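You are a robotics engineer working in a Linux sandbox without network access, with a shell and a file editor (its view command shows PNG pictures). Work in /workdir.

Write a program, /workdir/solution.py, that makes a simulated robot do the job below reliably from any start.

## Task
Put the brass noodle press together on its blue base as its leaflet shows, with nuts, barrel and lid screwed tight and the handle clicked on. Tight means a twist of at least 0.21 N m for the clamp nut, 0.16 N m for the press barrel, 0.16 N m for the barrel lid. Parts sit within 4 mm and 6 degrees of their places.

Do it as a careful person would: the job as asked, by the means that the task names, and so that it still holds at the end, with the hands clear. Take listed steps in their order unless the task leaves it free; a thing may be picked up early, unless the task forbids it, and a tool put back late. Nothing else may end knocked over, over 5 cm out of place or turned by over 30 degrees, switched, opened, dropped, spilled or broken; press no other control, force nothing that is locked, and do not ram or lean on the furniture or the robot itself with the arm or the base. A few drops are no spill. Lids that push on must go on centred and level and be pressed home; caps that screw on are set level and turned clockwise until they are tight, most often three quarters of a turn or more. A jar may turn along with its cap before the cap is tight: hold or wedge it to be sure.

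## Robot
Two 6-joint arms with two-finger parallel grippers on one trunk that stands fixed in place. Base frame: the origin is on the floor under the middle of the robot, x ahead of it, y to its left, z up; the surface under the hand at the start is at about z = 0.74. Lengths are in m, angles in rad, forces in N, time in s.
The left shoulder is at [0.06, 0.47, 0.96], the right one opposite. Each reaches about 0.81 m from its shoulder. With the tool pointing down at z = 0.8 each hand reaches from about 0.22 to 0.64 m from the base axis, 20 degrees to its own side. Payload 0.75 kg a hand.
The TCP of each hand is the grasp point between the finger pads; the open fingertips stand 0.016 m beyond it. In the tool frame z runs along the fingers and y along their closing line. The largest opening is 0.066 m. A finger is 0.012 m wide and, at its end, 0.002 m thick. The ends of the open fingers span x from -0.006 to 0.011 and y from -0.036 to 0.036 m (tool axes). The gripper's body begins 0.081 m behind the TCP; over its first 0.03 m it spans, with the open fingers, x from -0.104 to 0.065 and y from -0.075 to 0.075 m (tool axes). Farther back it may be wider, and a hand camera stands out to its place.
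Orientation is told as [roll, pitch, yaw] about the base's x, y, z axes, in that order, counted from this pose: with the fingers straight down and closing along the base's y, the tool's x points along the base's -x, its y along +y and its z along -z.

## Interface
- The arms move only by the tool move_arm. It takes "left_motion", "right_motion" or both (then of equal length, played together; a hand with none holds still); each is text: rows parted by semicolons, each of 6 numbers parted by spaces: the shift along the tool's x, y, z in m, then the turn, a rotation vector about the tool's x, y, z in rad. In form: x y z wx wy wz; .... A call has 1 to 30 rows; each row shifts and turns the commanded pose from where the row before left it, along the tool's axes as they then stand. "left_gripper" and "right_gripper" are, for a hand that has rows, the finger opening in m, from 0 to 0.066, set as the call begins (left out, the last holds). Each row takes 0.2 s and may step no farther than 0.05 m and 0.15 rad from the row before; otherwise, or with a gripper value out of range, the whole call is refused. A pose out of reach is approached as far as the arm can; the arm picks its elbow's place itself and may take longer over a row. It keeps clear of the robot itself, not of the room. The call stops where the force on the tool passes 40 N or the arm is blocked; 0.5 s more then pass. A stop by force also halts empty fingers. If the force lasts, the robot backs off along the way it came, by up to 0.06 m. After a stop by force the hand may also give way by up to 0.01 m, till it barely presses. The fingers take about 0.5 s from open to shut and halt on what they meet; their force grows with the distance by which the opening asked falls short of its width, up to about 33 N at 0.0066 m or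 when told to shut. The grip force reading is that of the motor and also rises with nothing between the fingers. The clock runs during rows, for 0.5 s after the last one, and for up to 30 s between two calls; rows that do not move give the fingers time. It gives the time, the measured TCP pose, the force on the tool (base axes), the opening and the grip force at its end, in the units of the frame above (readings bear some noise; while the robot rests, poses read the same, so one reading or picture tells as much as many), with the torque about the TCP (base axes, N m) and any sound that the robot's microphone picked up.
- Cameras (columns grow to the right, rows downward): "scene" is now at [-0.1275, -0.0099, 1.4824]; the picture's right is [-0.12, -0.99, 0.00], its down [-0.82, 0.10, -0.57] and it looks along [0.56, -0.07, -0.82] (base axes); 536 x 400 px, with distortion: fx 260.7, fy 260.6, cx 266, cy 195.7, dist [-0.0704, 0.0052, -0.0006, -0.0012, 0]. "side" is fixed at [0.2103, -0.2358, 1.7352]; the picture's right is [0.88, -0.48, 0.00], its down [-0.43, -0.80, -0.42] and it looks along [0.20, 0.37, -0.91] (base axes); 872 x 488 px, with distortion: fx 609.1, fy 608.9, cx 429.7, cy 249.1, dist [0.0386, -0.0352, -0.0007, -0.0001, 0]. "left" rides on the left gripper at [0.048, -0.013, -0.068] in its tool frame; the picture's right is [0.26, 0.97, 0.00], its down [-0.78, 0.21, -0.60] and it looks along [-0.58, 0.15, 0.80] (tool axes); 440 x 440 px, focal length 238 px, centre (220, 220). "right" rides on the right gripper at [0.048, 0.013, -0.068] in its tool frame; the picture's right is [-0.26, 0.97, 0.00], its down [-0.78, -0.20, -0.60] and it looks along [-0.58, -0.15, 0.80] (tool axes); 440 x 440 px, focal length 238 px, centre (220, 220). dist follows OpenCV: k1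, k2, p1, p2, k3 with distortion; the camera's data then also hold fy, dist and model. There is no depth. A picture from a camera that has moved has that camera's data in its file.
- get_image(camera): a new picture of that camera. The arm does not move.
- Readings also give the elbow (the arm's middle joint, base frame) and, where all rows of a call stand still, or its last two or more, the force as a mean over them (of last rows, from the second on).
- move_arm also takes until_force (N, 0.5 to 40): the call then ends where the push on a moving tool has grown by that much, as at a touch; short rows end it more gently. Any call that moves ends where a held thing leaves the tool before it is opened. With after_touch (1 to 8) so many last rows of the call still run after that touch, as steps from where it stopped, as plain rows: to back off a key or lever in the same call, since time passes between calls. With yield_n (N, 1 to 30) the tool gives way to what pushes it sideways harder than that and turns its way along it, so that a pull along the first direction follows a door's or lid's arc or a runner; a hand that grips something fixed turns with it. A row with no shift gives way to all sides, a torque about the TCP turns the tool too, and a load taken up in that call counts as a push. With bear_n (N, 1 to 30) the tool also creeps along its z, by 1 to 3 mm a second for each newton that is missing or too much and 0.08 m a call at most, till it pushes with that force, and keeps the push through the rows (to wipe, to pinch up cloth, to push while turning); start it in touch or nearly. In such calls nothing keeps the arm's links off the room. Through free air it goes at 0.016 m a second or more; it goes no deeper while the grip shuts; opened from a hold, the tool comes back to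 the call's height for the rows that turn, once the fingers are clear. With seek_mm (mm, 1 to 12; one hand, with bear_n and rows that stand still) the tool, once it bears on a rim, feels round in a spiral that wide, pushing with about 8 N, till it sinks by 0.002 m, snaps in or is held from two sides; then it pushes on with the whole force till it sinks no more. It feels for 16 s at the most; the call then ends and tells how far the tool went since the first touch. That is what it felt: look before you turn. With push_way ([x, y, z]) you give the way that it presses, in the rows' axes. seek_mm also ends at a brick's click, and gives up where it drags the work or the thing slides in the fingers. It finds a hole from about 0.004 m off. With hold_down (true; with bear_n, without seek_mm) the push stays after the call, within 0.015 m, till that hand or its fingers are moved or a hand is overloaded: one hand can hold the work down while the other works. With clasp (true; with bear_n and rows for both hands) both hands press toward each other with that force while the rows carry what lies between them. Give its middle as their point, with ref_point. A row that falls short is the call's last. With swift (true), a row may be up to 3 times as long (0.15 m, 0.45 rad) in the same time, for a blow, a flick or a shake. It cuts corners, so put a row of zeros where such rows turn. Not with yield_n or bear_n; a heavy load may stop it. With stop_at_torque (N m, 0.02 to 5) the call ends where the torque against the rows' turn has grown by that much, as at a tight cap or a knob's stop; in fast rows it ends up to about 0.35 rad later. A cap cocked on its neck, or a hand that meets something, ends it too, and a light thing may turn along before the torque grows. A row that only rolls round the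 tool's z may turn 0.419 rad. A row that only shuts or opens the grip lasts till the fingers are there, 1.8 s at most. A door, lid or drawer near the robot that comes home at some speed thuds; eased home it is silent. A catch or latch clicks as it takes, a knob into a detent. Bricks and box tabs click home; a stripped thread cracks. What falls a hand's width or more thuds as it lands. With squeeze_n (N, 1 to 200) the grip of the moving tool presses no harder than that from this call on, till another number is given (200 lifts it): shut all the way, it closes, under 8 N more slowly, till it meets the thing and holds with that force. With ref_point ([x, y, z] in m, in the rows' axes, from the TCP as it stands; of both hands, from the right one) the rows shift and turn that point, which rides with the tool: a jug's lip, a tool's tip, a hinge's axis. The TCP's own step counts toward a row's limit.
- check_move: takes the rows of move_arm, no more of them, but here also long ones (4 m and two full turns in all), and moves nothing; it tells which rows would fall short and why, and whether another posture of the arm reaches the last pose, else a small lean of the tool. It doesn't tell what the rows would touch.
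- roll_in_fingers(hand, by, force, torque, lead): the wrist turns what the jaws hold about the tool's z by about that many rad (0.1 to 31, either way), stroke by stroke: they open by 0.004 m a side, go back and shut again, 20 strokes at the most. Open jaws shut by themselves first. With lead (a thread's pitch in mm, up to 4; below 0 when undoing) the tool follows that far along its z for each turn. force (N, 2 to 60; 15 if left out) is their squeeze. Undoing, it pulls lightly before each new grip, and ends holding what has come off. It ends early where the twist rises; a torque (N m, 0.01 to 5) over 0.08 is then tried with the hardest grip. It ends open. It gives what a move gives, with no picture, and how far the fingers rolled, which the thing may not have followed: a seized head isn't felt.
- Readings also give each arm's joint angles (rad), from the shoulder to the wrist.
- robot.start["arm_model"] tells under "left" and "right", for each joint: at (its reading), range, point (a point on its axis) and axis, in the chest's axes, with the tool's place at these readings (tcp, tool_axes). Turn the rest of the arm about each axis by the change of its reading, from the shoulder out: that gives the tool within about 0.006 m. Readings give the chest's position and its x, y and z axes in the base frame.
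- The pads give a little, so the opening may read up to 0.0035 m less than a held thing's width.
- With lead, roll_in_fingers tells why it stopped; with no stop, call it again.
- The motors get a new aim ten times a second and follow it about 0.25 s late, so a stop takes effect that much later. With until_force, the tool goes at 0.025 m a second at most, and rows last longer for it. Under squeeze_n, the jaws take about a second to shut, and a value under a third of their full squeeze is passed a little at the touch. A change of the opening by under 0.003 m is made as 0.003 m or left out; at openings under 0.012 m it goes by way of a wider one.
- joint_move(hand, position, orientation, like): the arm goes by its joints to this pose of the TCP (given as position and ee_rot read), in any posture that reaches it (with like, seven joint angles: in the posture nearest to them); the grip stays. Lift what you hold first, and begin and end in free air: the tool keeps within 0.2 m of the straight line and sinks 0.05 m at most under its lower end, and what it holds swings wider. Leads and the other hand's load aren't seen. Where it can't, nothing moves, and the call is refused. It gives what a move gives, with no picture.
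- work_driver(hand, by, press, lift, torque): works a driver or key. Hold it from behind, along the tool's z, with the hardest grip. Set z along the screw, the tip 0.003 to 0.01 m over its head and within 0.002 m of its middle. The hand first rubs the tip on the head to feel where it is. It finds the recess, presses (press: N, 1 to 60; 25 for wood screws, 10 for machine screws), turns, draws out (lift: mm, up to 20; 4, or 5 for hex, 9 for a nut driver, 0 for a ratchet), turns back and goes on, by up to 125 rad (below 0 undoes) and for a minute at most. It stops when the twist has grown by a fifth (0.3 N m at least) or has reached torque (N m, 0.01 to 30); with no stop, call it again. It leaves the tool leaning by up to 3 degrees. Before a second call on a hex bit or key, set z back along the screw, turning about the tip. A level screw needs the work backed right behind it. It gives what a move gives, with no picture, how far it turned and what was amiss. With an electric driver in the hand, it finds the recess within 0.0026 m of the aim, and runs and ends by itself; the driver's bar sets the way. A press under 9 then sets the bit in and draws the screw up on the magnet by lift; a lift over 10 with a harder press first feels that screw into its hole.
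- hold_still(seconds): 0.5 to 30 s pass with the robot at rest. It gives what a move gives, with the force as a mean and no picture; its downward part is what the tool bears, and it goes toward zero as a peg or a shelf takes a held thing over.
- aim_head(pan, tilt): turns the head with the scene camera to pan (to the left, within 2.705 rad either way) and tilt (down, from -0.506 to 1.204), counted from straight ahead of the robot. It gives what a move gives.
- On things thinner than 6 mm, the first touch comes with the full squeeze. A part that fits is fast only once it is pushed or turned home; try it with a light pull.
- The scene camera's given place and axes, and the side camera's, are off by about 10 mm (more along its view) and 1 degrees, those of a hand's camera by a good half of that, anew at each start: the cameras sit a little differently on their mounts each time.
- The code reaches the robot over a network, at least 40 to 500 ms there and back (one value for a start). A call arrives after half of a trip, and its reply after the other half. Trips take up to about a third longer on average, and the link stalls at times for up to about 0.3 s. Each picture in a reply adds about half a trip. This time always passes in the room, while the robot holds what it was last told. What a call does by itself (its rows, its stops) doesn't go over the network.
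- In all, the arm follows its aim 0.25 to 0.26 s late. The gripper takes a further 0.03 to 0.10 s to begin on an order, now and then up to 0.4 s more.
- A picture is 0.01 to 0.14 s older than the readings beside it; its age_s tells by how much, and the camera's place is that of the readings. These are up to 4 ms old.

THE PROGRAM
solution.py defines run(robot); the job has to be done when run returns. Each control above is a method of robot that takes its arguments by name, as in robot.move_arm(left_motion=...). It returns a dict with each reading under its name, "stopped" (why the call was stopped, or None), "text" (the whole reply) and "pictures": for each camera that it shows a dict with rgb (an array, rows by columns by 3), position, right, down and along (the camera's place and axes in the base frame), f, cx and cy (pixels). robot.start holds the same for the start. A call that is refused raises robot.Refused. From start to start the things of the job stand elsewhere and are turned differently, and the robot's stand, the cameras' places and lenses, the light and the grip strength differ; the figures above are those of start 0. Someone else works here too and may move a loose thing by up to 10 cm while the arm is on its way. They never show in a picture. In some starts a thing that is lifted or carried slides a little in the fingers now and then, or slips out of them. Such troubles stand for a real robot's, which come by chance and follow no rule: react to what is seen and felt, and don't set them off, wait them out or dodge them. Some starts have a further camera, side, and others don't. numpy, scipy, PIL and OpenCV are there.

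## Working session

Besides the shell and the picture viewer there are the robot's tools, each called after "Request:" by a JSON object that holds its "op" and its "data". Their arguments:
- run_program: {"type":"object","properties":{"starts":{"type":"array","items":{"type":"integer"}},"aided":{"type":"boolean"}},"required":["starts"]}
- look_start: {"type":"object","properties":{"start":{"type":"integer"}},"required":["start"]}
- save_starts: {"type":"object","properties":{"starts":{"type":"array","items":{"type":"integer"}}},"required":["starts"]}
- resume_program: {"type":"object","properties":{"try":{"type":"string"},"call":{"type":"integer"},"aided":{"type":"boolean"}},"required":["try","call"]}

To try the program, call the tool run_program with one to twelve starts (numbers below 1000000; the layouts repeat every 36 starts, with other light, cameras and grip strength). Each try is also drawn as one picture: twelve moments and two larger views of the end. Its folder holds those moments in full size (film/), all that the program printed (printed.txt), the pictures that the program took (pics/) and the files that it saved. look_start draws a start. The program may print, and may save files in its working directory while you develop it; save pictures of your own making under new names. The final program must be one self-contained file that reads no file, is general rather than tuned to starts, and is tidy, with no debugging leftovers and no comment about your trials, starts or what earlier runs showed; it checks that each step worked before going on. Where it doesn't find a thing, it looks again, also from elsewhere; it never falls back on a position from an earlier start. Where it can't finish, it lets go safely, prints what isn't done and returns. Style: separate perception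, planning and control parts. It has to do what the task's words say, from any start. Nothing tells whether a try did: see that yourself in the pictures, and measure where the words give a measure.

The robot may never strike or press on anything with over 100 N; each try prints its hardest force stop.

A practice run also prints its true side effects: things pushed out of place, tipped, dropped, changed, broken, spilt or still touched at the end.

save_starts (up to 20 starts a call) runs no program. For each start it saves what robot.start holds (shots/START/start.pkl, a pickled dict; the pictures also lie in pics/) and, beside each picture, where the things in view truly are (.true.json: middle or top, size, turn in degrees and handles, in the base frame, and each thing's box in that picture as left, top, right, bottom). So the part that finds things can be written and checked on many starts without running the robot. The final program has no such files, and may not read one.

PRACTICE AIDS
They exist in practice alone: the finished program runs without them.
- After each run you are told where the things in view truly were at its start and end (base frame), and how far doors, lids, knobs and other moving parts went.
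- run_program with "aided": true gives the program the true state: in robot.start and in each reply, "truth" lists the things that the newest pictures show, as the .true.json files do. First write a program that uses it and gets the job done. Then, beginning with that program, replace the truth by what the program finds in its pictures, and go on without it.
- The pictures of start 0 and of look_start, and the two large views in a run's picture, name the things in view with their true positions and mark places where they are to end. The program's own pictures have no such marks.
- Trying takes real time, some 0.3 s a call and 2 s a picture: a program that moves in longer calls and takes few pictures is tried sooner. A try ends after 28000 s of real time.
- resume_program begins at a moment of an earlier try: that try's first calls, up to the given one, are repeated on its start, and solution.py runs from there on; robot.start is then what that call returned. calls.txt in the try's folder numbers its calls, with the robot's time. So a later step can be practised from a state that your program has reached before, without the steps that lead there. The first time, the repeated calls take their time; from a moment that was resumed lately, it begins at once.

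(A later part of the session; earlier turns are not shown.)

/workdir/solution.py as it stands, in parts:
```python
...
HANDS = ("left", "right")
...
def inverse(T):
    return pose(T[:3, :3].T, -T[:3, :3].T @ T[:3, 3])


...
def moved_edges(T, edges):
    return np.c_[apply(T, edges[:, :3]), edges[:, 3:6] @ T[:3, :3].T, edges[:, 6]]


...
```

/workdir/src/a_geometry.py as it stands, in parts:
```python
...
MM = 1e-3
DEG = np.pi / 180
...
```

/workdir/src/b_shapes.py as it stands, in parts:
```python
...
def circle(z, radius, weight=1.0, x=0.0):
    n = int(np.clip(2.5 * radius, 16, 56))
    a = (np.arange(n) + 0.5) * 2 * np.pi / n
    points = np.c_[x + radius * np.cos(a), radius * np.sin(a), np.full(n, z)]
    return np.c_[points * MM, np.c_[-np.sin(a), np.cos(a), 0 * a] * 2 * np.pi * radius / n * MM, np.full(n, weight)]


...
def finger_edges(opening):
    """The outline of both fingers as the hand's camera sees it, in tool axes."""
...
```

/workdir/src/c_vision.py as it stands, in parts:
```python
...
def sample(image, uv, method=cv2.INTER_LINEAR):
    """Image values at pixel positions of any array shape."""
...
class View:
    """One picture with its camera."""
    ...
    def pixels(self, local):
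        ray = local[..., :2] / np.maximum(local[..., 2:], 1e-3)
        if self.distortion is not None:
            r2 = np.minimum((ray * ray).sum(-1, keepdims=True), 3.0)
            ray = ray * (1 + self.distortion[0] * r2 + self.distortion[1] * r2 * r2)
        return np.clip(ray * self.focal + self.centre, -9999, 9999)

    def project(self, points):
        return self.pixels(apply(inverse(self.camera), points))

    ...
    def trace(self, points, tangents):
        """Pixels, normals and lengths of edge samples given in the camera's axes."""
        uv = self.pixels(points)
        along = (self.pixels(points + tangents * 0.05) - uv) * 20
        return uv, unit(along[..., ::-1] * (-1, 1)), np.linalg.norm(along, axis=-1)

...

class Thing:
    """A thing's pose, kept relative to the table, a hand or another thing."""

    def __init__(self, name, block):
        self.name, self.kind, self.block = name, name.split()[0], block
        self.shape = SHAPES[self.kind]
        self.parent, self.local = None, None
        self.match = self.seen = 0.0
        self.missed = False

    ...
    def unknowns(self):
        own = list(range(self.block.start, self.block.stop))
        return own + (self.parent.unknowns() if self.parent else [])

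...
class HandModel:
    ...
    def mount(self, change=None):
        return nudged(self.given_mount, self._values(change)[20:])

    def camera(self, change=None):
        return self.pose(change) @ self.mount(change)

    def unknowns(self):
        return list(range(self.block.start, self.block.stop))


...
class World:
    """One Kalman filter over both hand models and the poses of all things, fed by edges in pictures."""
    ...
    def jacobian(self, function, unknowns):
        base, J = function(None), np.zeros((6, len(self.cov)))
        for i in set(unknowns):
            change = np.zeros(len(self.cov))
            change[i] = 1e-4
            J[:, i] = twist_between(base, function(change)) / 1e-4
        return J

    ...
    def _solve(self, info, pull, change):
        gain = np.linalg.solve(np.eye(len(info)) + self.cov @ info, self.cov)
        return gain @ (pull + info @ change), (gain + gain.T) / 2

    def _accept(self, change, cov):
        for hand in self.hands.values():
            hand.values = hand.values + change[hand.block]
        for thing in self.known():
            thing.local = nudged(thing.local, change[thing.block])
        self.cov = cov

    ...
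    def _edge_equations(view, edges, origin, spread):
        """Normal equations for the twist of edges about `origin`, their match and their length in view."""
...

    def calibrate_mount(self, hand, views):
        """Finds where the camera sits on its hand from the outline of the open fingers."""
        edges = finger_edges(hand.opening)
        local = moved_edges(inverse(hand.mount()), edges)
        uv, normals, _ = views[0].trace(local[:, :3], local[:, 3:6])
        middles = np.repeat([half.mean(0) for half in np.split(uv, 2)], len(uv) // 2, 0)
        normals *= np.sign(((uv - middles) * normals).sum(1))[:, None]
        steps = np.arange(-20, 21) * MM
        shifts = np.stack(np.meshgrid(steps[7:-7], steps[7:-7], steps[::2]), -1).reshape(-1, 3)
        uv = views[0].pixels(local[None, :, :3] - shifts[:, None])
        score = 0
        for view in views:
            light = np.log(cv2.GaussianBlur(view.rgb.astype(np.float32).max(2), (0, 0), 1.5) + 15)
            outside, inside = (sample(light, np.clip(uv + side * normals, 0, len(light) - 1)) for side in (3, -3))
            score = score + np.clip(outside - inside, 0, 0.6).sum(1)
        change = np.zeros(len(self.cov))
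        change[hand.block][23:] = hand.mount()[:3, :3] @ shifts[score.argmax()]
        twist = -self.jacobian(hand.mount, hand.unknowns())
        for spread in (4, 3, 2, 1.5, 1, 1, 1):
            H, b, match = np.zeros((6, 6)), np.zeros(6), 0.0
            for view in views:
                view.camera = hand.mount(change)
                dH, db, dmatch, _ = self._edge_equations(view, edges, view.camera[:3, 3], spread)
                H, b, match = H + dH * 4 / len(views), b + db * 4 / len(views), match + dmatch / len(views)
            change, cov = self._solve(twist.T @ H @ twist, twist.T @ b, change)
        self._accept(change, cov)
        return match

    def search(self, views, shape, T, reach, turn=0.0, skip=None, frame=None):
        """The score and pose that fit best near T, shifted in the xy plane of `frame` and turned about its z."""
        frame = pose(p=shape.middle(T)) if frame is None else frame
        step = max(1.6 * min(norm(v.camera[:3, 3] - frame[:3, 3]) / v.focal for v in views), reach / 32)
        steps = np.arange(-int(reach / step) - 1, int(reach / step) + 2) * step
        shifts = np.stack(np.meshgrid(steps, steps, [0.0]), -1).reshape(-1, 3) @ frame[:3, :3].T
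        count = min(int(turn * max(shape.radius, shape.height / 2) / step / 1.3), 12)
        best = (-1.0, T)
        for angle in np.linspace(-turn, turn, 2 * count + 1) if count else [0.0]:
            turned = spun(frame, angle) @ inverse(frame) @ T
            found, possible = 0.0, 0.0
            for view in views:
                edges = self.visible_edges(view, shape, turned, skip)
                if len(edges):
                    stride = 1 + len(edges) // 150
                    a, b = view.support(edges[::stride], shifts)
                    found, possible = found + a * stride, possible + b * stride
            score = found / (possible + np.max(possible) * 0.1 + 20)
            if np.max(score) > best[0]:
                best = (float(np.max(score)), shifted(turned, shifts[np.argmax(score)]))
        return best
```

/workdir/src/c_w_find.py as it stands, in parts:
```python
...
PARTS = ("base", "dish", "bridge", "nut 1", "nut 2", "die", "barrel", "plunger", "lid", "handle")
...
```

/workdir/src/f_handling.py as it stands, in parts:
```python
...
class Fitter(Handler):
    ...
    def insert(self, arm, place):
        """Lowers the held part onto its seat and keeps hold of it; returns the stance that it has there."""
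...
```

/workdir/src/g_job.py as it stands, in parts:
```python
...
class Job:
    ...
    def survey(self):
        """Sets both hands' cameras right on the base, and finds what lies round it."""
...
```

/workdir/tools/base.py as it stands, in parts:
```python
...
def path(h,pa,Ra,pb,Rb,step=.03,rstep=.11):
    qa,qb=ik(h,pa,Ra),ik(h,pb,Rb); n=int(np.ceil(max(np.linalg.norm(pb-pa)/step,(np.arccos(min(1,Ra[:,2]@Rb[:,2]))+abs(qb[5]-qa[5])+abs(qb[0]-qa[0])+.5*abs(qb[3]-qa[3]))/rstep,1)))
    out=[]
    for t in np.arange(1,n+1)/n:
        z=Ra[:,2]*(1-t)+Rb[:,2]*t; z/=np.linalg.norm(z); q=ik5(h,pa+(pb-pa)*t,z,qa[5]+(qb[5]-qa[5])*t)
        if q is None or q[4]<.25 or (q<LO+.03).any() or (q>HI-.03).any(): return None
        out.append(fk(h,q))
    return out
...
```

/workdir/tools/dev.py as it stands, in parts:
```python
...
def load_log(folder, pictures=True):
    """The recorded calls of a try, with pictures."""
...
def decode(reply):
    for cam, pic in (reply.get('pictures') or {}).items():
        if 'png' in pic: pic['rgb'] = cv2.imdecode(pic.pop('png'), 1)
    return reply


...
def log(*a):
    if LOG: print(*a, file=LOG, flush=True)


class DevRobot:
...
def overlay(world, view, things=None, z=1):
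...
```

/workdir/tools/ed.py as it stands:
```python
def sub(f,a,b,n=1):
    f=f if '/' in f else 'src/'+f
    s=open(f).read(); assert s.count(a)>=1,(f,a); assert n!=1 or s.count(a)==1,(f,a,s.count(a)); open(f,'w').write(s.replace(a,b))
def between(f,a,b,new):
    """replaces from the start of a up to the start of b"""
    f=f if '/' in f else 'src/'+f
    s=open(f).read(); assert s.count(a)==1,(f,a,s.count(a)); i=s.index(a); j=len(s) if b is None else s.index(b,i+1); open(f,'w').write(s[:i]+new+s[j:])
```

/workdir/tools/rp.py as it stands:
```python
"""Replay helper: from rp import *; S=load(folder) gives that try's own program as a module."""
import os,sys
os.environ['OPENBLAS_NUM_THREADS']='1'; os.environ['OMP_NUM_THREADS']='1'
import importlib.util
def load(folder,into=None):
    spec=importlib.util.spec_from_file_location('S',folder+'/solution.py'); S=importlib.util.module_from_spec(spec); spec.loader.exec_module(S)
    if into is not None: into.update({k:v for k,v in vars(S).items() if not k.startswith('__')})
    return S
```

```bash
cd /workdir && cat > v/t3.py <<'E'
import sys; sys.path.insert(0,'tools')
from rp import *
folder=sys.argv[1]; h=sys.argv[2]
load(folder,globals())
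r=DevRobot(None,folder); job=Job(r); W=job.world; hand=W.hands[h]
np.set_printoptions(precision=2,suppress=True,linewidth=200); U=np.r_[[DEG]*3,[MM]*3]
print('mount',hand.values[20:]/U, np.sqrt(np.diag(W.cov)[hand.block][20:])/U)
v=View(r.start['pictures'][h]); v.camera=hand.mount(); im=v.rgb[...,::-1].copy()
for u in v.project(finger_edges(hand.opening)[:,:3]): cv2.circle(im,tuple(np.round(u).astype(int)),1,(0,255,0),-1)
ims=[im]
al=job.finder.align
def a2(view,*a):
    ok=al(view,*a)
    if view.hand is hand: print(r.n,ok,W['base'].match,'q',hand.values[:6]/DEG,'foot',hand.values[8:14]/U,'mount',hand.values[20:]/U); ims.append(overlay(W,view))
    return ok
job.finder.align=a2
fo=job.finder.follow
def f2(view):
    fo(view)
    if view.hand is hand: print(r.n,W['base'].match,'q',hand.values[:6]/DEG,'foot',hand.values[8:14]/U,'mount',hand.values[20:]/U); ims.append(overlay(W,view))
job.finder.follow=f2
job.finder.find=lambda *a:1/0
try: job.survey()
except ZeroDivisionError: pass
ims=(ims+[0*im]*9)[:9]
cv2.imwrite('v/m.png',np.vstack([np.hstack(ims[i:i+3]) for i in (0,3,6)]))
E
python v/t3.py runs/019_start122 right
```

```text
mount [ -0.66   0.54  -0.97  -0.53 -11.87  -3.08] [0.14 0.15 0.09 0.16 0.27 0.19]
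19 True 0.7097388113774334 q [ 0.39 -0.47 -0.43 -0.89 -0.35 -0.96] foot [-0.01 -0.2   0.   -3.59  2.49  2.47] mount [ -0.64   0.54  -0.96  -0.54 -11.83  -3.09]
21 True 0.7450513437065518 q [ 0.27 -0.43 -0.51 -0.89 -0.3  -1.18] foot [-0.02 -0.18  0.   -3.22  2.35  2.86] mount [ -0.67   0.57  -0.97  -0.57 -11.88  -3.13]
23 True 0.6403301630526199 q [ 0.21 -0.4  -0.6  -0.9  -0.44 -1.46] foot [ 0.01 -0.1   0.   -3.16  3.04  3.08] mount [ -0.74   0.66  -1.    -0.66 -12.    -3.23]
25 0.0 q [ 0.21 -0.4  -0.6  -0.9  -0.44 -1.46] foot [ 0.01 -0.1   0.   -3.16  3.04  3.08] mount [ -0.74   0.66  -1.    -0.66 -12.    -3.23]
27 0.6391084650145837 q [ 0.55 -0.43 -0.63 -1.13 -0.39 -0.58] foot [ 0.02  0.09  0.   -3.79  2.11  3.26] mount [ -0.75   0.69  -1.    -0.68 -12.    -3.25]
29 0.7312286307298815 q [ 0.63 -0.58 -0.54 -1.2  -0.29 -0.32] foot [ 0.11  0.11  0.   -3.99  1.74  2.87] mount [ -0.76   0.71  -1.    -0.71 -12.01  -3.28]
31 0.6816626831136519 q [ 0.6  -0.5  -0.62 -1.11 -0.32 -0.44] foot [ 0.07  0.11  0.   -4.    1.85  3.35] mount [ -0.74   0.77  -1.    -0.78 -11.98  -3.35]
33 0.0 q [ 0.6  -0.5  -0.62 -1.11 -0.32 -0.44] foot [ 0.07  0.11  0.   -4.    1.85  3.35] mount [ -0.74   0.77  -1.    -0.78 -11.98  -3.35]
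```

View /workdir/v/m.png

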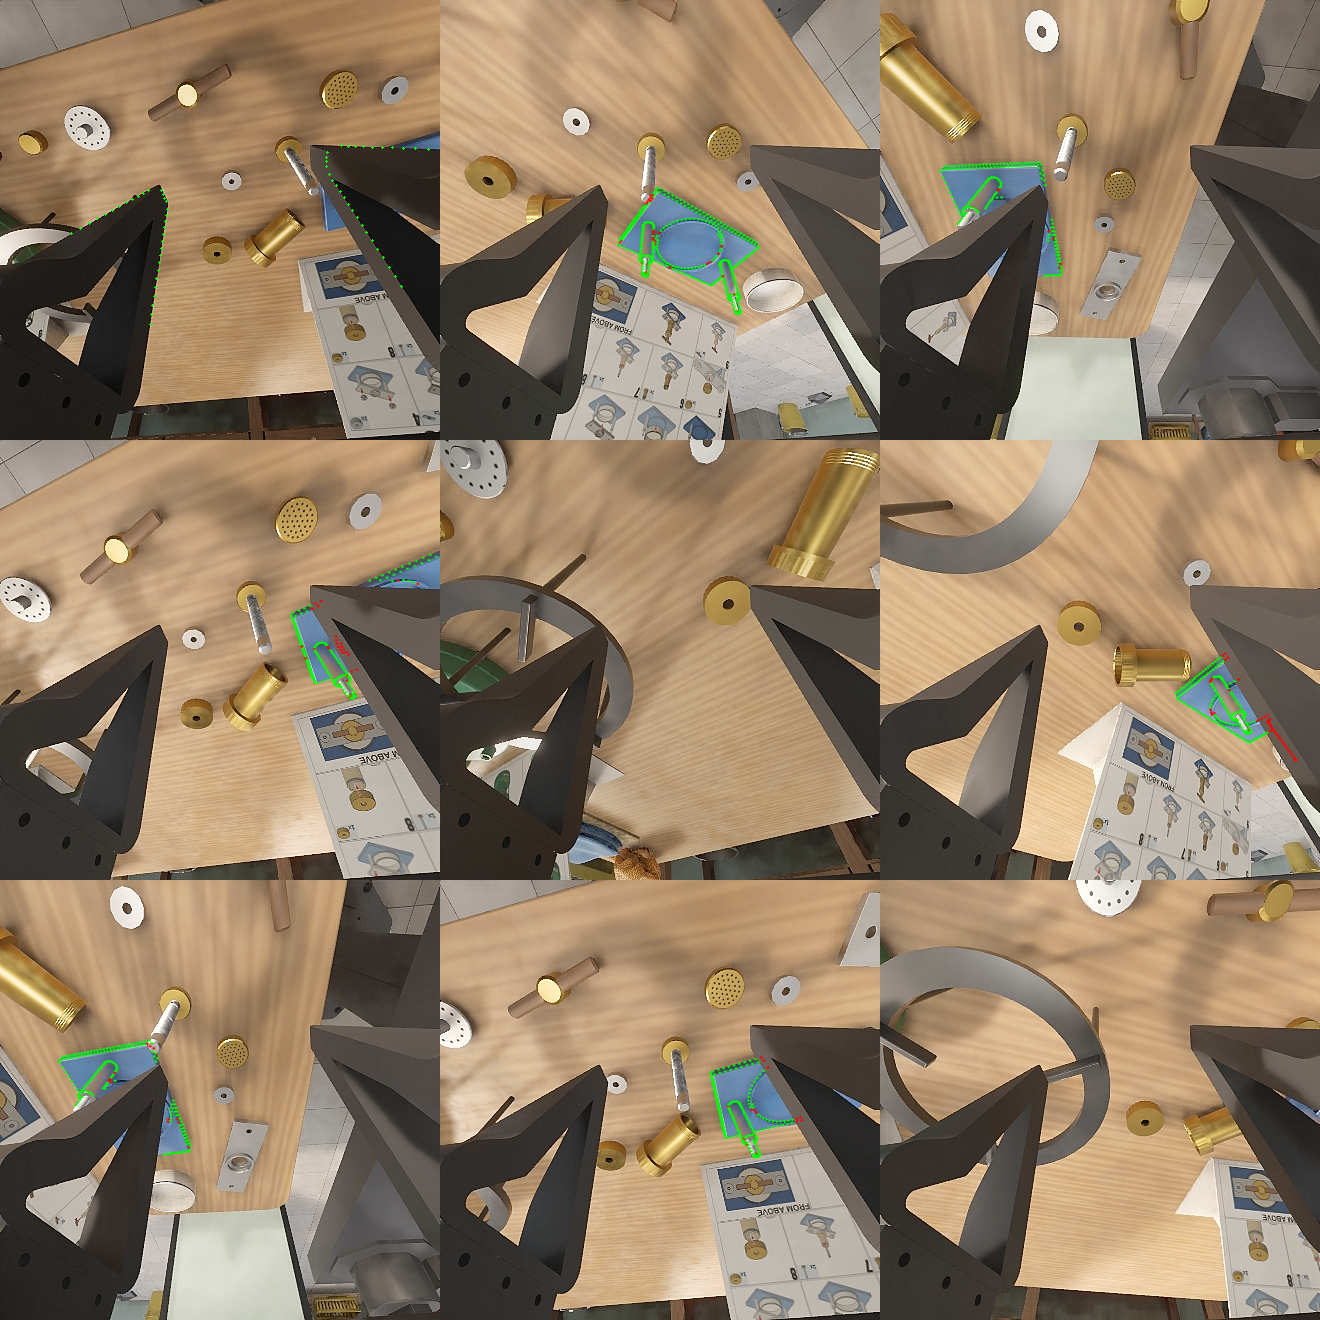

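```bash
cd /workdir && cat > v/e.py <<'E'
import sys; sys.path.insert(0,'tools')
from ed import *
f='c_vision.py'
sub(f,'''        steps = np.arange(-20, 21) * MM
        shifts = np.stack(np.meshgrid(steps[7:-7], steps[7:-7], steps[::2]), -1).reshape(-1, 3)
''','''        steps = np.arange(-22, 23) * MM
        shifts = np.stack(np.meshgrid(steps, steps, 1.4 * steps[::2]), -1).reshape(-1, 3)
''')
E
python v/e.py; cat src/*.py tools/dev.py > v/S.py; cat > v/t4.py <<'E'
import os; os.environ['OPENBLAS_NUM_THREADS']='1'
import sys,glob,pickle; sys.path.insert(0,'v')
from S import *
import S
np.set_printoptions(precision=1,suppress=True,linewidth=200); U=np.r_[[DEG]*3,[MM]*3]
starts=[(f.split('/')[1],pickle.load(open(f,'rb'))) for f in glob.glob('shots/*/start.pkl')]+[(f.split('/')[1],pickle.load(open(f,'rb'))) for f in glob.glob('runs/019*/log.pkl')]
rows=[]
for n,st in starts:
    W=World(st,PARTS)
    for h,hand in W.hands.items():
        m=W.calibrate_mount(hand,[View(st['pictures'][h])]); c=hand.given_mount[:3,:3].T@hand.values[23:]
        rows.append((m,n,h,np.r_[hand.values[20:23],c]/U))
rows.sort(key=lambda r:r[0])
for r in rows[:8]: print('%.2f'%r[0],*r[1:])
for r in rows:
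    if r[1]=='019_start122' or abs(r[3][3:5]).max()>12 or abs(r[3][5])>17: print('   %.2f'%r[0],*r[1:])
print(len(rows),np.std([r[3] for r in rows],0),np.median([r[0] for r in rows]))
E
time python v/t4.py
```

```text
0.75 30 right [-0.7 -0.6 -1.  -8.8 -3.  15.4]
0.77 019_start122 right [ -0.7   0.5  -1.  -11.3   4.7  -0.4]
0.79 28 right [ 0.   1.  -1.6 -3.8 -5.1  6.6]
0.81 019_start118 right [-0.1  0.5 -0.2 -0.5 -9.9  4.9]
0.81 14 right [0.  0.5 0.1 3.  0.9 6.1]
0.81 2 right [-0.7  0.2  0.3  4.4 -3.8 15.1]
0.81 019_start2 right [-0.7  0.2  0.3  4.4 -3.8 15.1]
0.82 21 right [-0.1  0.4 -0.1 -0.1 -3.  -2.5]
   0.77 019_start122 right [ -0.7   0.5  -1.  -11.3   4.7  -0.4]
   0.85 019_start122 left [-0.5  0.8  0.2  2.  -4.  -0.2]
   0.88 8 left [ -0.2   0.3  -0.2  -1.8  -1.2 -22.7]
88 [0.4 0.4 0.4 3.5 3.7 6.8] 0.866366111651516
real	0m19.381s
user	0m17.510s
sys	0m3.380s
```

```bash
cd /workdir && cat > v/t5.py <<'E'
import os; os.environ['OPENBLAS_NUM_THREADS']='1'
import sys,glob,pickle; sys.path.insert(0,'v')
from S import *
ims=[]
for f,h in (('runs/019_start122/log.pkl','right'),('shots/30/start.pkl','right'),('shots/28/start.pkl','right'),('runs/019_start109/log.pkl','right')):
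    st=pickle.load(open(f,'rb')); W=World(st,PARTS); hand=W.hands[h]
    m=W.calibrate_mount(hand,[View(st['pictures'][h])]); p=st['pictures'][h]; print(p['f'],p['cx'],p['cy'],p.get('dist'),hand.opening,hand.given_mount[:3,3])
    v=View(p); v.camera=hand.mount(); im=cv2.resize(v.rgb[100:340,:,::-1],None,fx=1.5,fy=1.5); im=(255*(im/255.)**.6).astype(np.uint8)
    for u in v.project(finger_edges(hand.opening)[:,:3]): cv2.circle(im,tuple(np.round((u-(0,100))*1.5).astype(int)),1,(0,255,0),-1)
    ims.append(im)
cv2.imwrite('v/m.png',np.vstack([np.hstack(ims[:2]),np.hstack(ims[2:])]))
E
python v/t5.py
```

```text
237.8 220.0 220.0 None 0.066 [ 0.0478  0.0129 -0.0674]
237.8 220.0 220.0 None 0.066 [ 0.0471  0.013  -0.0681]
237.8 220.0 220.0 None 0.0659 [ 0.0472  0.0129 -0.068 ]
237.8 220.0 220.0 None 0.0659 [ 0.0476  0.0125 -0.0679]
```

View /workdir/v/m.png

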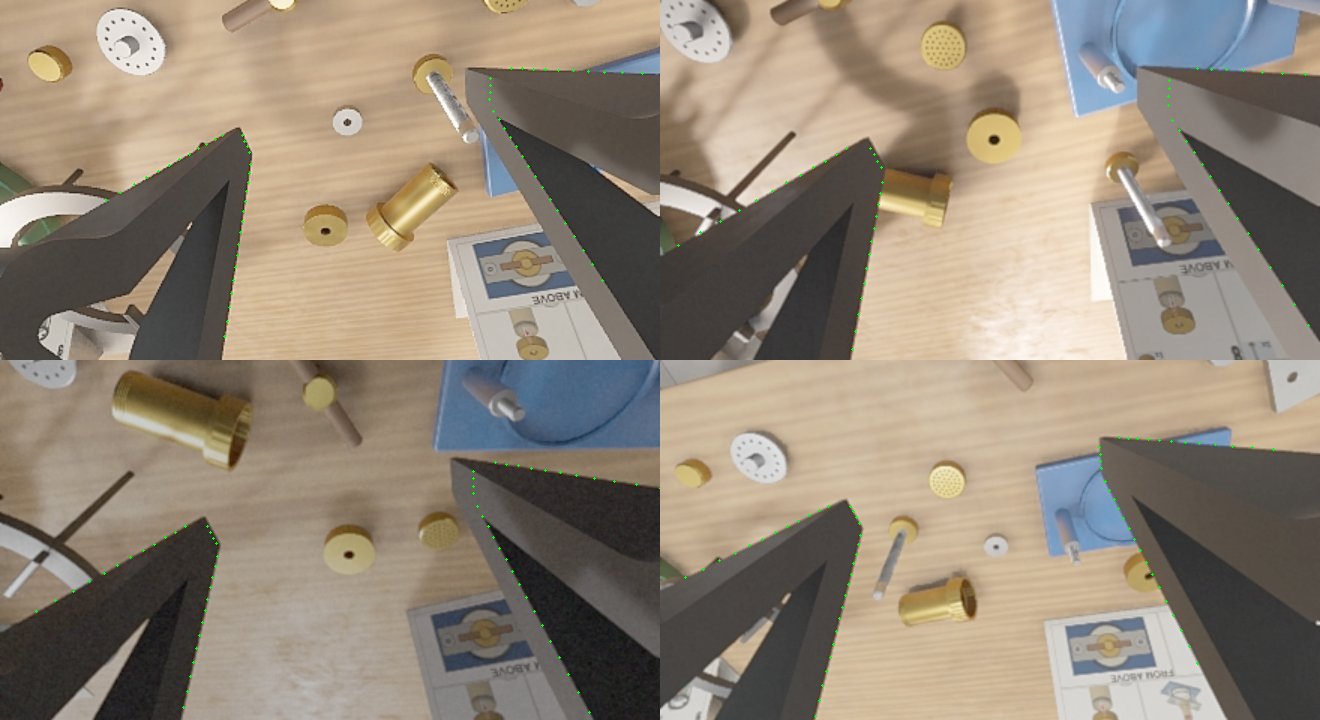

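```bash
cd /workdir && cat > v/e.py <<'E'
import sys; sys.path.insert(0,'tools')
from ed import *
f='c_vision.py'
between(f,"    def calibrate_mount","    def search",'''    def calibrate_mount(self, hand, pictures):
        """Finds where the camera sits on its hand from the outline of the open fingers; returns the match."""
        edges, views = finger_edges(hand.opening), [View(picture) for picture in pictures]
        cutout = View(pictures[0] | {"rgb": finger_cutout(views)})
        local = moved_edges(inverse(hand.mount()), edges)
        uv, normals, _ = cutout.trace(local[:, :3], local[:, 3:6])
        middles = np.repeat([half.mean(0) for half in np.split(uv, 2)], len(uv) // 2, 0)
        normals *= np.sign(((uv - middles) * normals).sum(1))[:, None]
        steps = np.arange(-20, 21) * MM
        shifts = np.stack(np.meshgrid(steps, steps, 1.5 * steps[::2]), -1).reshape(-1, 3)
        uv = cutout.pixels(local[None, :, :3] - shifts[:, None])
        outside, inside = (sample(cutout.rgb[..., 0], np.clip(uv + side * normals, 0, len(cutout.rgb) - 1))
                           for side in (4, -4))
        change = np.zeros(len(self.cov))
        change[hand.block][23:] = hand.mount()[:3, :3] @ shifts[(outside - inside).sum(1).argmax()]
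        twist = -self.jacobian(hand.mount, hand.unknowns())
        for spread in (4, 3, 2, 1.5, 1, 1, 1):
            equations = []
            for view in views if spread == 1 else [cutout]:
                view.camera = hand.mount(change)
                equations.append(self._edge_equations(view, edges, view.camera[:3, 3], spread))
            H, b, match, _ = (np.mean(terms, 0) for terms in zip(*equations))
            change, cov = self._solve(4 * twist.T @ H @ twist, 4 * twist.T @ b, change)
        self._accept(change, cov)
        return match

''')
sub(f,'''class Thing:
''','''def finger_cutout(views):
    """A picture that is light wherever any view shows something lighter or more colourful than the fingers."""
    light = np.max([2.0 * view.rgb.max(2) - view.rgb.min(2) for view in views], 0).astype(np.float32)
    light = cv2.GaussianBlur(light, (0, 0), 0.8) / np.median(light[:len(light) // 4])
    return np.dstack([np.interp(light, (0.45, 0.75), (40, 220)).astype(np.float32)] * 3)


class Thing:
''')
E
python v/e.py; cat src/*.py tools/dev.py > v/S.py; sed -i "s/\[View(st\['pictures'\]\[h\])\]/[st['pictures'][h]]/" v/t4.py v/t5.py; python v/t4.py; cat > v/t6.py <<'E'
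import os; os.environ['OPENBLAS_NUM_THREADS']='1'
import sys,glob,pickle; sys.path.insert(0,'v')
from S import *
import importlib.util
spec=importlib.util.spec_from_file_location('O','runs/019_start2/solution.py'); O=importlib.util.module_from_spec(spec); spec.loader.exec_module(O)
np.set_printoptions(precision=1,suppress=True,linewidth=200); U=np.r_[[DEG]*3,[MM]*3]; ims=[]
for f in sorted(glob.glob('runs/01[89]*')):
    st,calls=load_log(f,False)
    for h in HANDS:
        pics=[decode(c[2])['pictures'][h] for c in calls[:33] if c[0]=='get_image' and c[1]['camera']==h][:3]
        out=[]
        for P in ([st['pictures'][h]],pics):
            W=World(st,PARTS); m=W.calibrate_mount(W.hands[h],P); out.append((m,W.hands[h].values[20:]/U))
        W=O.World(st,PARTS); W.calibrate_mount(W.hands[h],[O.View(st['pictures'][h])])
        print(f[5:],h[0],'%.2f %.2f'%(out[0][0],out[1][0]),out[1][1],'single',out[0][1]-out[1][1],'old',(W.hands[h].values[20:]/U-out[1][1])[3:])
        ims.append(cv2.resize(finger_cutout([View(p) for p in pics]).astype(np.uint8),(160,160)))
cv2.imwrite('v/m.png',np.vstack([np.hstack(ims[i:i+8]) for i in (0,8,16)]))
E
python v/t6.py
```

```text
0.77 18 right [-0.6 -0.2 -0.9  2.  -3.9  8.7]
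0.81 019_start118 right [-0.1  0.5 -0.2 -0.5 -9.9  4.9]
0.81 2 right [-0.7  0.2  0.3  4.4 -3.7 15.1]
0.81 019_start2 right [-0.7  0.2  0.3  4.4 -3.7 15.1]
0.81 14 right [0.  0.5 0.1 2.9 0.8 6.1]
0.81 21 right [-0.1  0.3 -0.1 -0.1 -3.  -2.5]
0.82 9 right [ 0.5  1.2  0.8 -2.6 -1.7  5. ]
0.83 0 right [-0.1 -0.2  0.4 -5.4  0.1  9. ]
   0.84 019_start122 left [-0.5  0.8  0.2  2.  -4.  -0.2]
   0.86 019_start122 right [ -0.3   0.5   0.5  -7.1   7.  -10.5]
   0.88 8 left [ -0.2   0.3  -0.2  -1.8  -1.2 -22.7]
88 [0.4 0.4 0.4 3.3 3.7 6.8] 0.8666630095403217
018_start16 l 0.87 0.84 [ 0.1  0.3 -0.  -4.5  0.3  0.1] single [ 0.1 -0.1  0.1  0.2  0.3  0.1] old [0.2 0.3 0.1]
018_start16 r 0.86 0.87 [ 0.9  0.9  0.1 -4.8  1.2 -6.5] single [-0.  -0.  -0.   0.  -0.1 -0. ] old [ 0.  -0.1 -0. ]
018_start2 l 0.88 0.88 [-0.4  0.1 -0.3  4.6  3.8 -5. ] single [ 0.  0. -0. -0.  0.  0.] old [-0.  0.  0.]
018_start2 r 0.81 0.84 [-0.5  0.1  0.4 -7.   3.1 14.8] single [-0.2  0.1 -0.2  0.  -0.4 -0.5] old [ 0.  -0.4 -0.5]
018_start20 l 0.88 0.86 [ 0.2 -0.5 -0.6 -2.3 -2.2 -3.6] single [ 0.1 -0.1  0.1  0.1  0.3  0. ] old [0.1 0.3 0. ]
018_start20 r 0.88 0.86 [-0.3  0.5 -0.1 -3.2  3.8 11.2] single [-0.1 -0.  -0.1  0.1 -0.2  0.1] old [ 0.1 -0.2  0.1]
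018_start21 l 0.87 0.87 [-0.2  0.1 -0.3  1.1 -1.8 -9.1] single [ 0. -0. -0.  0. -0.  0.] old [ 0. -0.  0.]
018_start21 r 0.81 0.85 [-0.1  0.3 -0.1  3.8  1.  -0.1] single [ 0.   0.1 -0.1 -0.  -0.1 -0.1] old [-0.1 -0.  -0.2]
019_start108 l 0.85 0.87 [-0.1  0.   0.4 -3.  -1.3 -2.3] single [ 0.1 -0.1 -0.   0.1  0.   0.1] old [0.1 0.  0.1]
019_start108 r 0.84 0.83 [-0.   0.1  0.3 -4.2  2.2  0.4] single [-0.   0.  -0.1  0.  -0.1 -0. ] old [ 0.  -0.1 -0. ]
019_start109 l 0.87 0.87 [-0.3  0.5  0.1  5.2 -0.2 -3.6] single [ 0.1 -0.1  0.1  0.1  0.3  0. ] old [0.1 0.3 0. ]
019_start109 r 0.87 0.85 [ 0.1  0.9 -0.4 -3.2  3.2  1.2] single [-0.   0.  -0.  -0.  -0.1  0. ] old [-0.  -0.1  0. ]
019_start116 l 0.86 0.86 [-0.1  0.4 -0.1 -1.6 -3.5 -4.2] single [ 0.   0.1  0.  -0.1  0.1  0.1] old [-0.1  0.   0.1]
019_start116 r 0.86 0.86 [-0.   0.6 -0.  -4.9  1.   8. ] single [-0.  -0.  -0.1  0.1 -0.2  0. ] old [ 0.1 -0.2  0. ]
019_start118 l 0.87 0.86 [-0.2 -0.2 -0.2  0.2  3.4 -0.8] single [ 0.1 -0.1  0.   0.1  0.2  0. ] old [0.1 0.2 0. ]
019_start118 r 0.81 0.85 [-0.   0.5 -0.1  4.9  1.   9.8] single [-0.  -0.  -0.1  0.  -0.1  0. ] old [ 0.  -0.1  0. ]
019_start122 l 0.84 0.85 [-0.5  0.7  0.2  3.8  1.   2.4] single [ 0.1  0.1 -0.  -0.1  0.1 -0.1] old [-0.1  0.1 -0.1]
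019_start122 r 0.86 0.85 [ -0.2   0.6   0.5   2.4  -6.6 -12.7] single [-0.  -0.  -0.   0.  -0.   0.1] old [-3.  -5.3  9.6]
019_start126 l 0.88 0.85 [-0.4 -0.2  0.5 -2.3 -0.2  3.4] single [-0.  -0.   0.   0.1 -0.   0.1] old [ 0.1 -0.   0.1]
019_start126 r 0.86 0.88 [ 0.2  0.  -0.1  4.8 -5.9 -0.2] single [-0.1  0.  -0.1  0.  -0.3 -0.1] old [ 0.  -0.3 -0.1]
019_start143 l 0.88 0.87 [ 0.3  0.5 -0.1 -0.6 -5.9 -4.6] single [ 0.   0.   0.  -0.   0.1  0.1] old [-0.   0.1  0.1]
019_start143 r 0.87 0.87 [ 0.2 -0.2 -0.3  2.8 -0.3 -6.9] single [ 0.   0.1 -0.  -0.   0.  -0. ] old [-0.  0. -0.]
019_start2 l 0.88 0.87 [-0.4  0.2 -0.3  4.6  3.8 -5.1] single [-0. -0. -0. -0. -0.  0.] old [-0. -0.  0.]
019_start2 r 0.81 0.85 [-0.5  0.1  0.4 -7.   3.  14.8] single [-0.2  0.1 -0.1  0.  -0.4 -0.5] old [ 0.  -0.4 -0.4]
```

View /workdir/v/m.png

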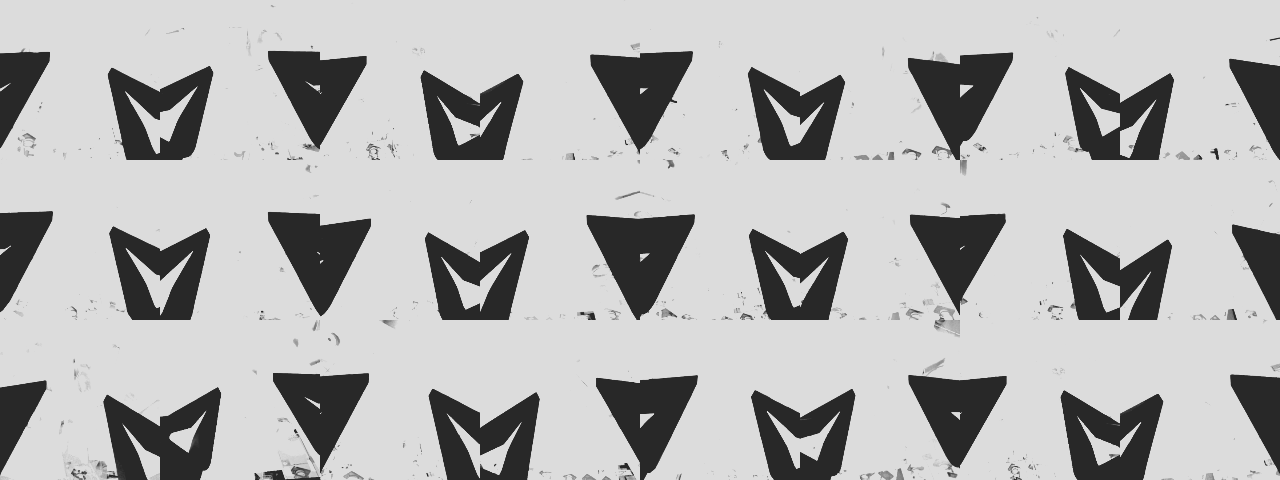

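```bash
cd /workdir && awk '/fit plunger/{f=1} f' runs/019_start118/dev.txt | grep -v -E "find_missing|approach|TROUBLE in (fit|insert|_pass|pick)" | head -64 | cut -c1-170; echo =====; awk '/fit plunger/{f=1} f' runs/019_start108/dev.txt | grep -v -E "find_missing|approach|TROUBLE in (fit|insert|_pass|pick)"| head -24 | cut -c1-170
```

```text
787 t1546 fit plunger 
787 t1546  pick move(plunger right c4.1 tilt45 ->seat) 
790        look r 0.2deg 3.0mm pl:0.71
795        look r 0.0deg 0.0mm pl*0.69(2.6mm 3.8deg)
795 t1564  insert right 
798        look r 0.0deg 0.0mm pl*0.60
798 t1574   _pass_gate right plunger 0.192 0.185 
802        look r 0.0deg 0.0mm pl*0.62
807 t1586    _wiggle right plunger 0.1885 w10.8 F[13 12  6] M0.08 plunger[  1.5  10.2 191.9] lean[-0.4  0.4]
815      TROUBLE in _wiggle the plunger does not go onto its seat w10.7 F[-12 -12  -4] M0.08 plunger[  0.4   9.1 191.3] lean[ 0.1 -0.2]
815 t1601 clear_hands 
816 t1602  put_down right 
818        look r 0.2deg 0.3mm ba:0.70 di:0.73 br:0.70 nu2:0.56 ba:0.14 pl*0.43
820 t1613   let_go right w10.7 F[-4 -2  5] M0.09
824        look r 0.0deg 1.0mm ba:0.69 di:0.73 br:0.71 nu2:0.54 ba:0.13 pl:0.66(7.1mm 0.0deg)
      after put_down w33.5 F[-1  0 -5] M0.02
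826        look r 0.1deg 0.9mm ba:0.75 di:0.71 br:0.67 nu1:0.47 pl:0.67 li:0.76 ha:0.59
828        look r 0.1deg 0.1mm ba:0.66 di:0.72 br:0.71 nu2:0.61 ba:0.19 pl:0.72 li:0.81 ha:0.60
828 t1626 fit plunger 
828 t1626  pick move(plunger right c4.2 tilt45 ->seat) 
830        look r 0.1deg 2.3mm ba:0.57 di:0.79 br:0.77 nu2:0.48 ba:0.19 pl:0.74 li:0.70 ha:0.57
838        look r 0.1deg 1.1mm ba:0.59 di:0.77 br:0.75 nu2:0.41 ba:0.21 pl*0.64 li:0.67 ha:0.63
838 t1640  insert right 
840        look r 0.1deg 1.2mm ba:0.80 di:0.52 br:0.78 pl*0.66 ha:0.47
840 t1648   _pass_gate right plunger 0.192 0.185 
843        look r 0.1deg 0.3mm ba:0.79 di:0.60 br:0.78 pl*0.65 ha:0.51
848 t1658    _wiggle right plunger 0.1885 w10.7 F[6 5 2] M0.10 plunger[  2.2   7.3 193.7] lean[-0.8  1. ]
856      TROUBLE in _wiggle the plunger does not go onto its seat w10.7 F[-11 -11  -4] M0.09 plunger[  1.2   7.5 193.3] lean[-0.3  0. ]
856 t1673 clear_hands 
857 t1674  put_down right 
859        look r 0.2deg 1.9mm ba:0.58 di:0.76 br:0.74 nu2:0.50 ba:0.17 pl*0.42 ha:0.61
861 t1686   let_go right w10.7 F[-4 -8  8] M0.11
865        look r 0.1deg 1.1mm ba:0.52 di:0.78 br:0.77 nu1:0.60 nu2:0.58 ba:0.25 pl:0.79(4.8mm 0.0deg) li:0.70 ha:0.63
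      after put_down w33.7 F[ 1  1 -5] M0.05
868        look r 0.1deg 0.8mm ba:0.74 di:0.76 br:0.62 nu1:0.46 pl:0.67 li:0.76 ha:0.58
870        look r 0.1deg 0.4mm ba:0.64 di:0.70 br:0.73 nu2:0.61 ba:0.19 pl:0.70 li:0.81 ha:0.62
870 t1702 fit plunger 
870 t1702  pick move(plunger right c4.8 tilt45 ->seat) 
872        look r 0.0deg 1.7mm ba:0.58 di:0.80 br:0.74 nu2:0.50 ba:0.17 pl:0.75 li:0.70 ha:0.58
879        look r 0.1deg 0.8mm ba:0.59 di:0.74 br:0.79 ba:0.21 pl*0.73 li:0.68 ha:0.63
879 t1716  insert right 
883        look r 0.2deg 0.9mm ba:0.81 di:0.48 nu2:0.30 ba:0.09 pl*0.40(56.5mm 20.2deg) ha:0.58
883 t1735 clear_hands 
884 t1738  put_down right 
888        look r 0.3deg 2.7mm ba:0.56 di:0.68 br:0.76 pl*0.50(12.3mm 11.2deg) ha:0.65
890 t1762   let_go right w10.7 F[3 4 7] M0.12
894        look r 0.2deg 1.8mm ba:0.54 di:0.67 br:0.75 ba:0.16 pl:0.57(3.1mm 0.0deg) ha:0.63
      after put_down w33.7 F[ 0  0 -6] M-0.15
897        look r 0.0deg 0.8mm ba:0.74 di:0.78 br:0.68 nu1:0.46 pl:0.65 li:0.74 ha:0.57
899        look r 0.1deg 0.5mm ba:0.63 di:0.69 br:0.72 nu2:0.60 ba:0.21 pl:0.74 li:0.81 ha:0.63
899 t1778 fit plunger 
899 t1778  pick move(plunger right c4.9 tilt45 ->seat) 
901        look r 0.0deg 0.5mm ba:0.57 di:0.74 br:0.76 nu1:0.51 nu2:0.60 ba:0.31(1.5mm 0.2deg) pl:0.57 li:0.71 ha:0.60
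909        look r 0.1deg 0.7mm ba:0.61 di:0.74 br:0.77 nu2:0.55 ba:0.41 pl*0.61(0.8mm 3.7deg) li:0.72 ha:0.61
909 t1793  insert right 
911        look r 0.0deg 0.0mm pl*0.65(2.3mm 0.6deg)
911 t1801   _pass_gate right plunger 0.192 0.185 
915        look r 0.0deg 0.0mm pl*0.63
920 t1812    _wiggle right plunger 0.1885 w10.7 F[14 11  8] M0.05 plunger[  0.6   7.4 194.4] lean[-0.3  0.7]
928      TROUBLE in _wiggle the plunger does not go onto its seat w10.7 F[-13 -11   0] M0.09 plunger[  0.7   6.4 193.8] lean[-0.3  0.2]
928 t1827 clear_hands 
929 t1828  put_down right 
931        look r 0.1deg 0.3mm ba:0.71 di:0.75 br:0.72 nu2:0.59 pl*0.57
933 t1840   let_go right w10.7 F[5 4 7] M0.04
=====
581 t1188 fit plunger 
581 t1188  pick move(plunger left c1.8 tilt30 ->seat) 
583        look l 0.3deg 1.4mm pl:0.58
591        look l 0.0deg 0.0mm pl*0.59(2.5mm 2.0deg)
591 t1202  insert left 
593        look l 0.1deg 0.4mm br:0.82 nu1:0.55 ba:0.63 pl*0.63 li:0.70
593 t1210   _pass_gate left plunger 0.192 0.185 
595        look l 0.1deg 0.6mm br:0.82 nu1:0.54 ba:0.68 pl*0.61 li:0.70
      after _pass_gate w10.9 F[ 9 -8  3] M0.01 plunger[  2.4   0.4 186.1] lean[-0.3 -0.2]
601 t1224   _wiggle left plunger 0.114 w10.9 F[ 5 -4 10] M0.09 plunger[ -0.2  -1.8 114.9] lean[0.2 0.1]
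609     TROUBLE in _wiggle the plunger does not go onto its seat w10.5 F[ 9 -9  4] M0.10 plunger[ -0.8  -1.8 114.8] lean[ 0.2 -0.1]
609 t1239 clear_hands 
610 t1241  put_down left 
613        look l 0.2deg 0.5mm ba:0.68 di:0.55 br:0.68 ba:0.71 pl*0.53 li:0.69 ha:0.53
615 t1255   let_go left w10.5 F[ 3 -3  8] M0.02
619        look l 0.1deg 0.4mm ba:0.69 di:0.60 br:0.67 nu1:0.69 ba:0.64 pl:0.51 li:0.69 ha:0.55
      after put_down w33.5 F[-1  0 -5] M0.01
621        look l 0.4deg 2.0mm ba:0.60 di:0.41 br:0.62 nu2:0.48 ba:0.58 pl:0.66 ha:0.55
623        look l 0.3deg 1.2mm ba:0.68 di:0.62 br:0.68 nu1:0.60 nu2:0.36 ba:0.60 pl:0.49 li:0.69 ha:0.46
623 t1266 fit plunger 
623 t1266  pick move(plunger left c1.9 tilt30 ->seat) 
625        look l 0.1deg 1.1mm ba:0.56 di:0.68 br:0.68 ba:0.62 pl:0.72
633        look l 0.1deg 0.2mm ba:0.61 di:0.70 br:0.64 ba:0.62 pl*0.66
633 t1280  insert left 
```

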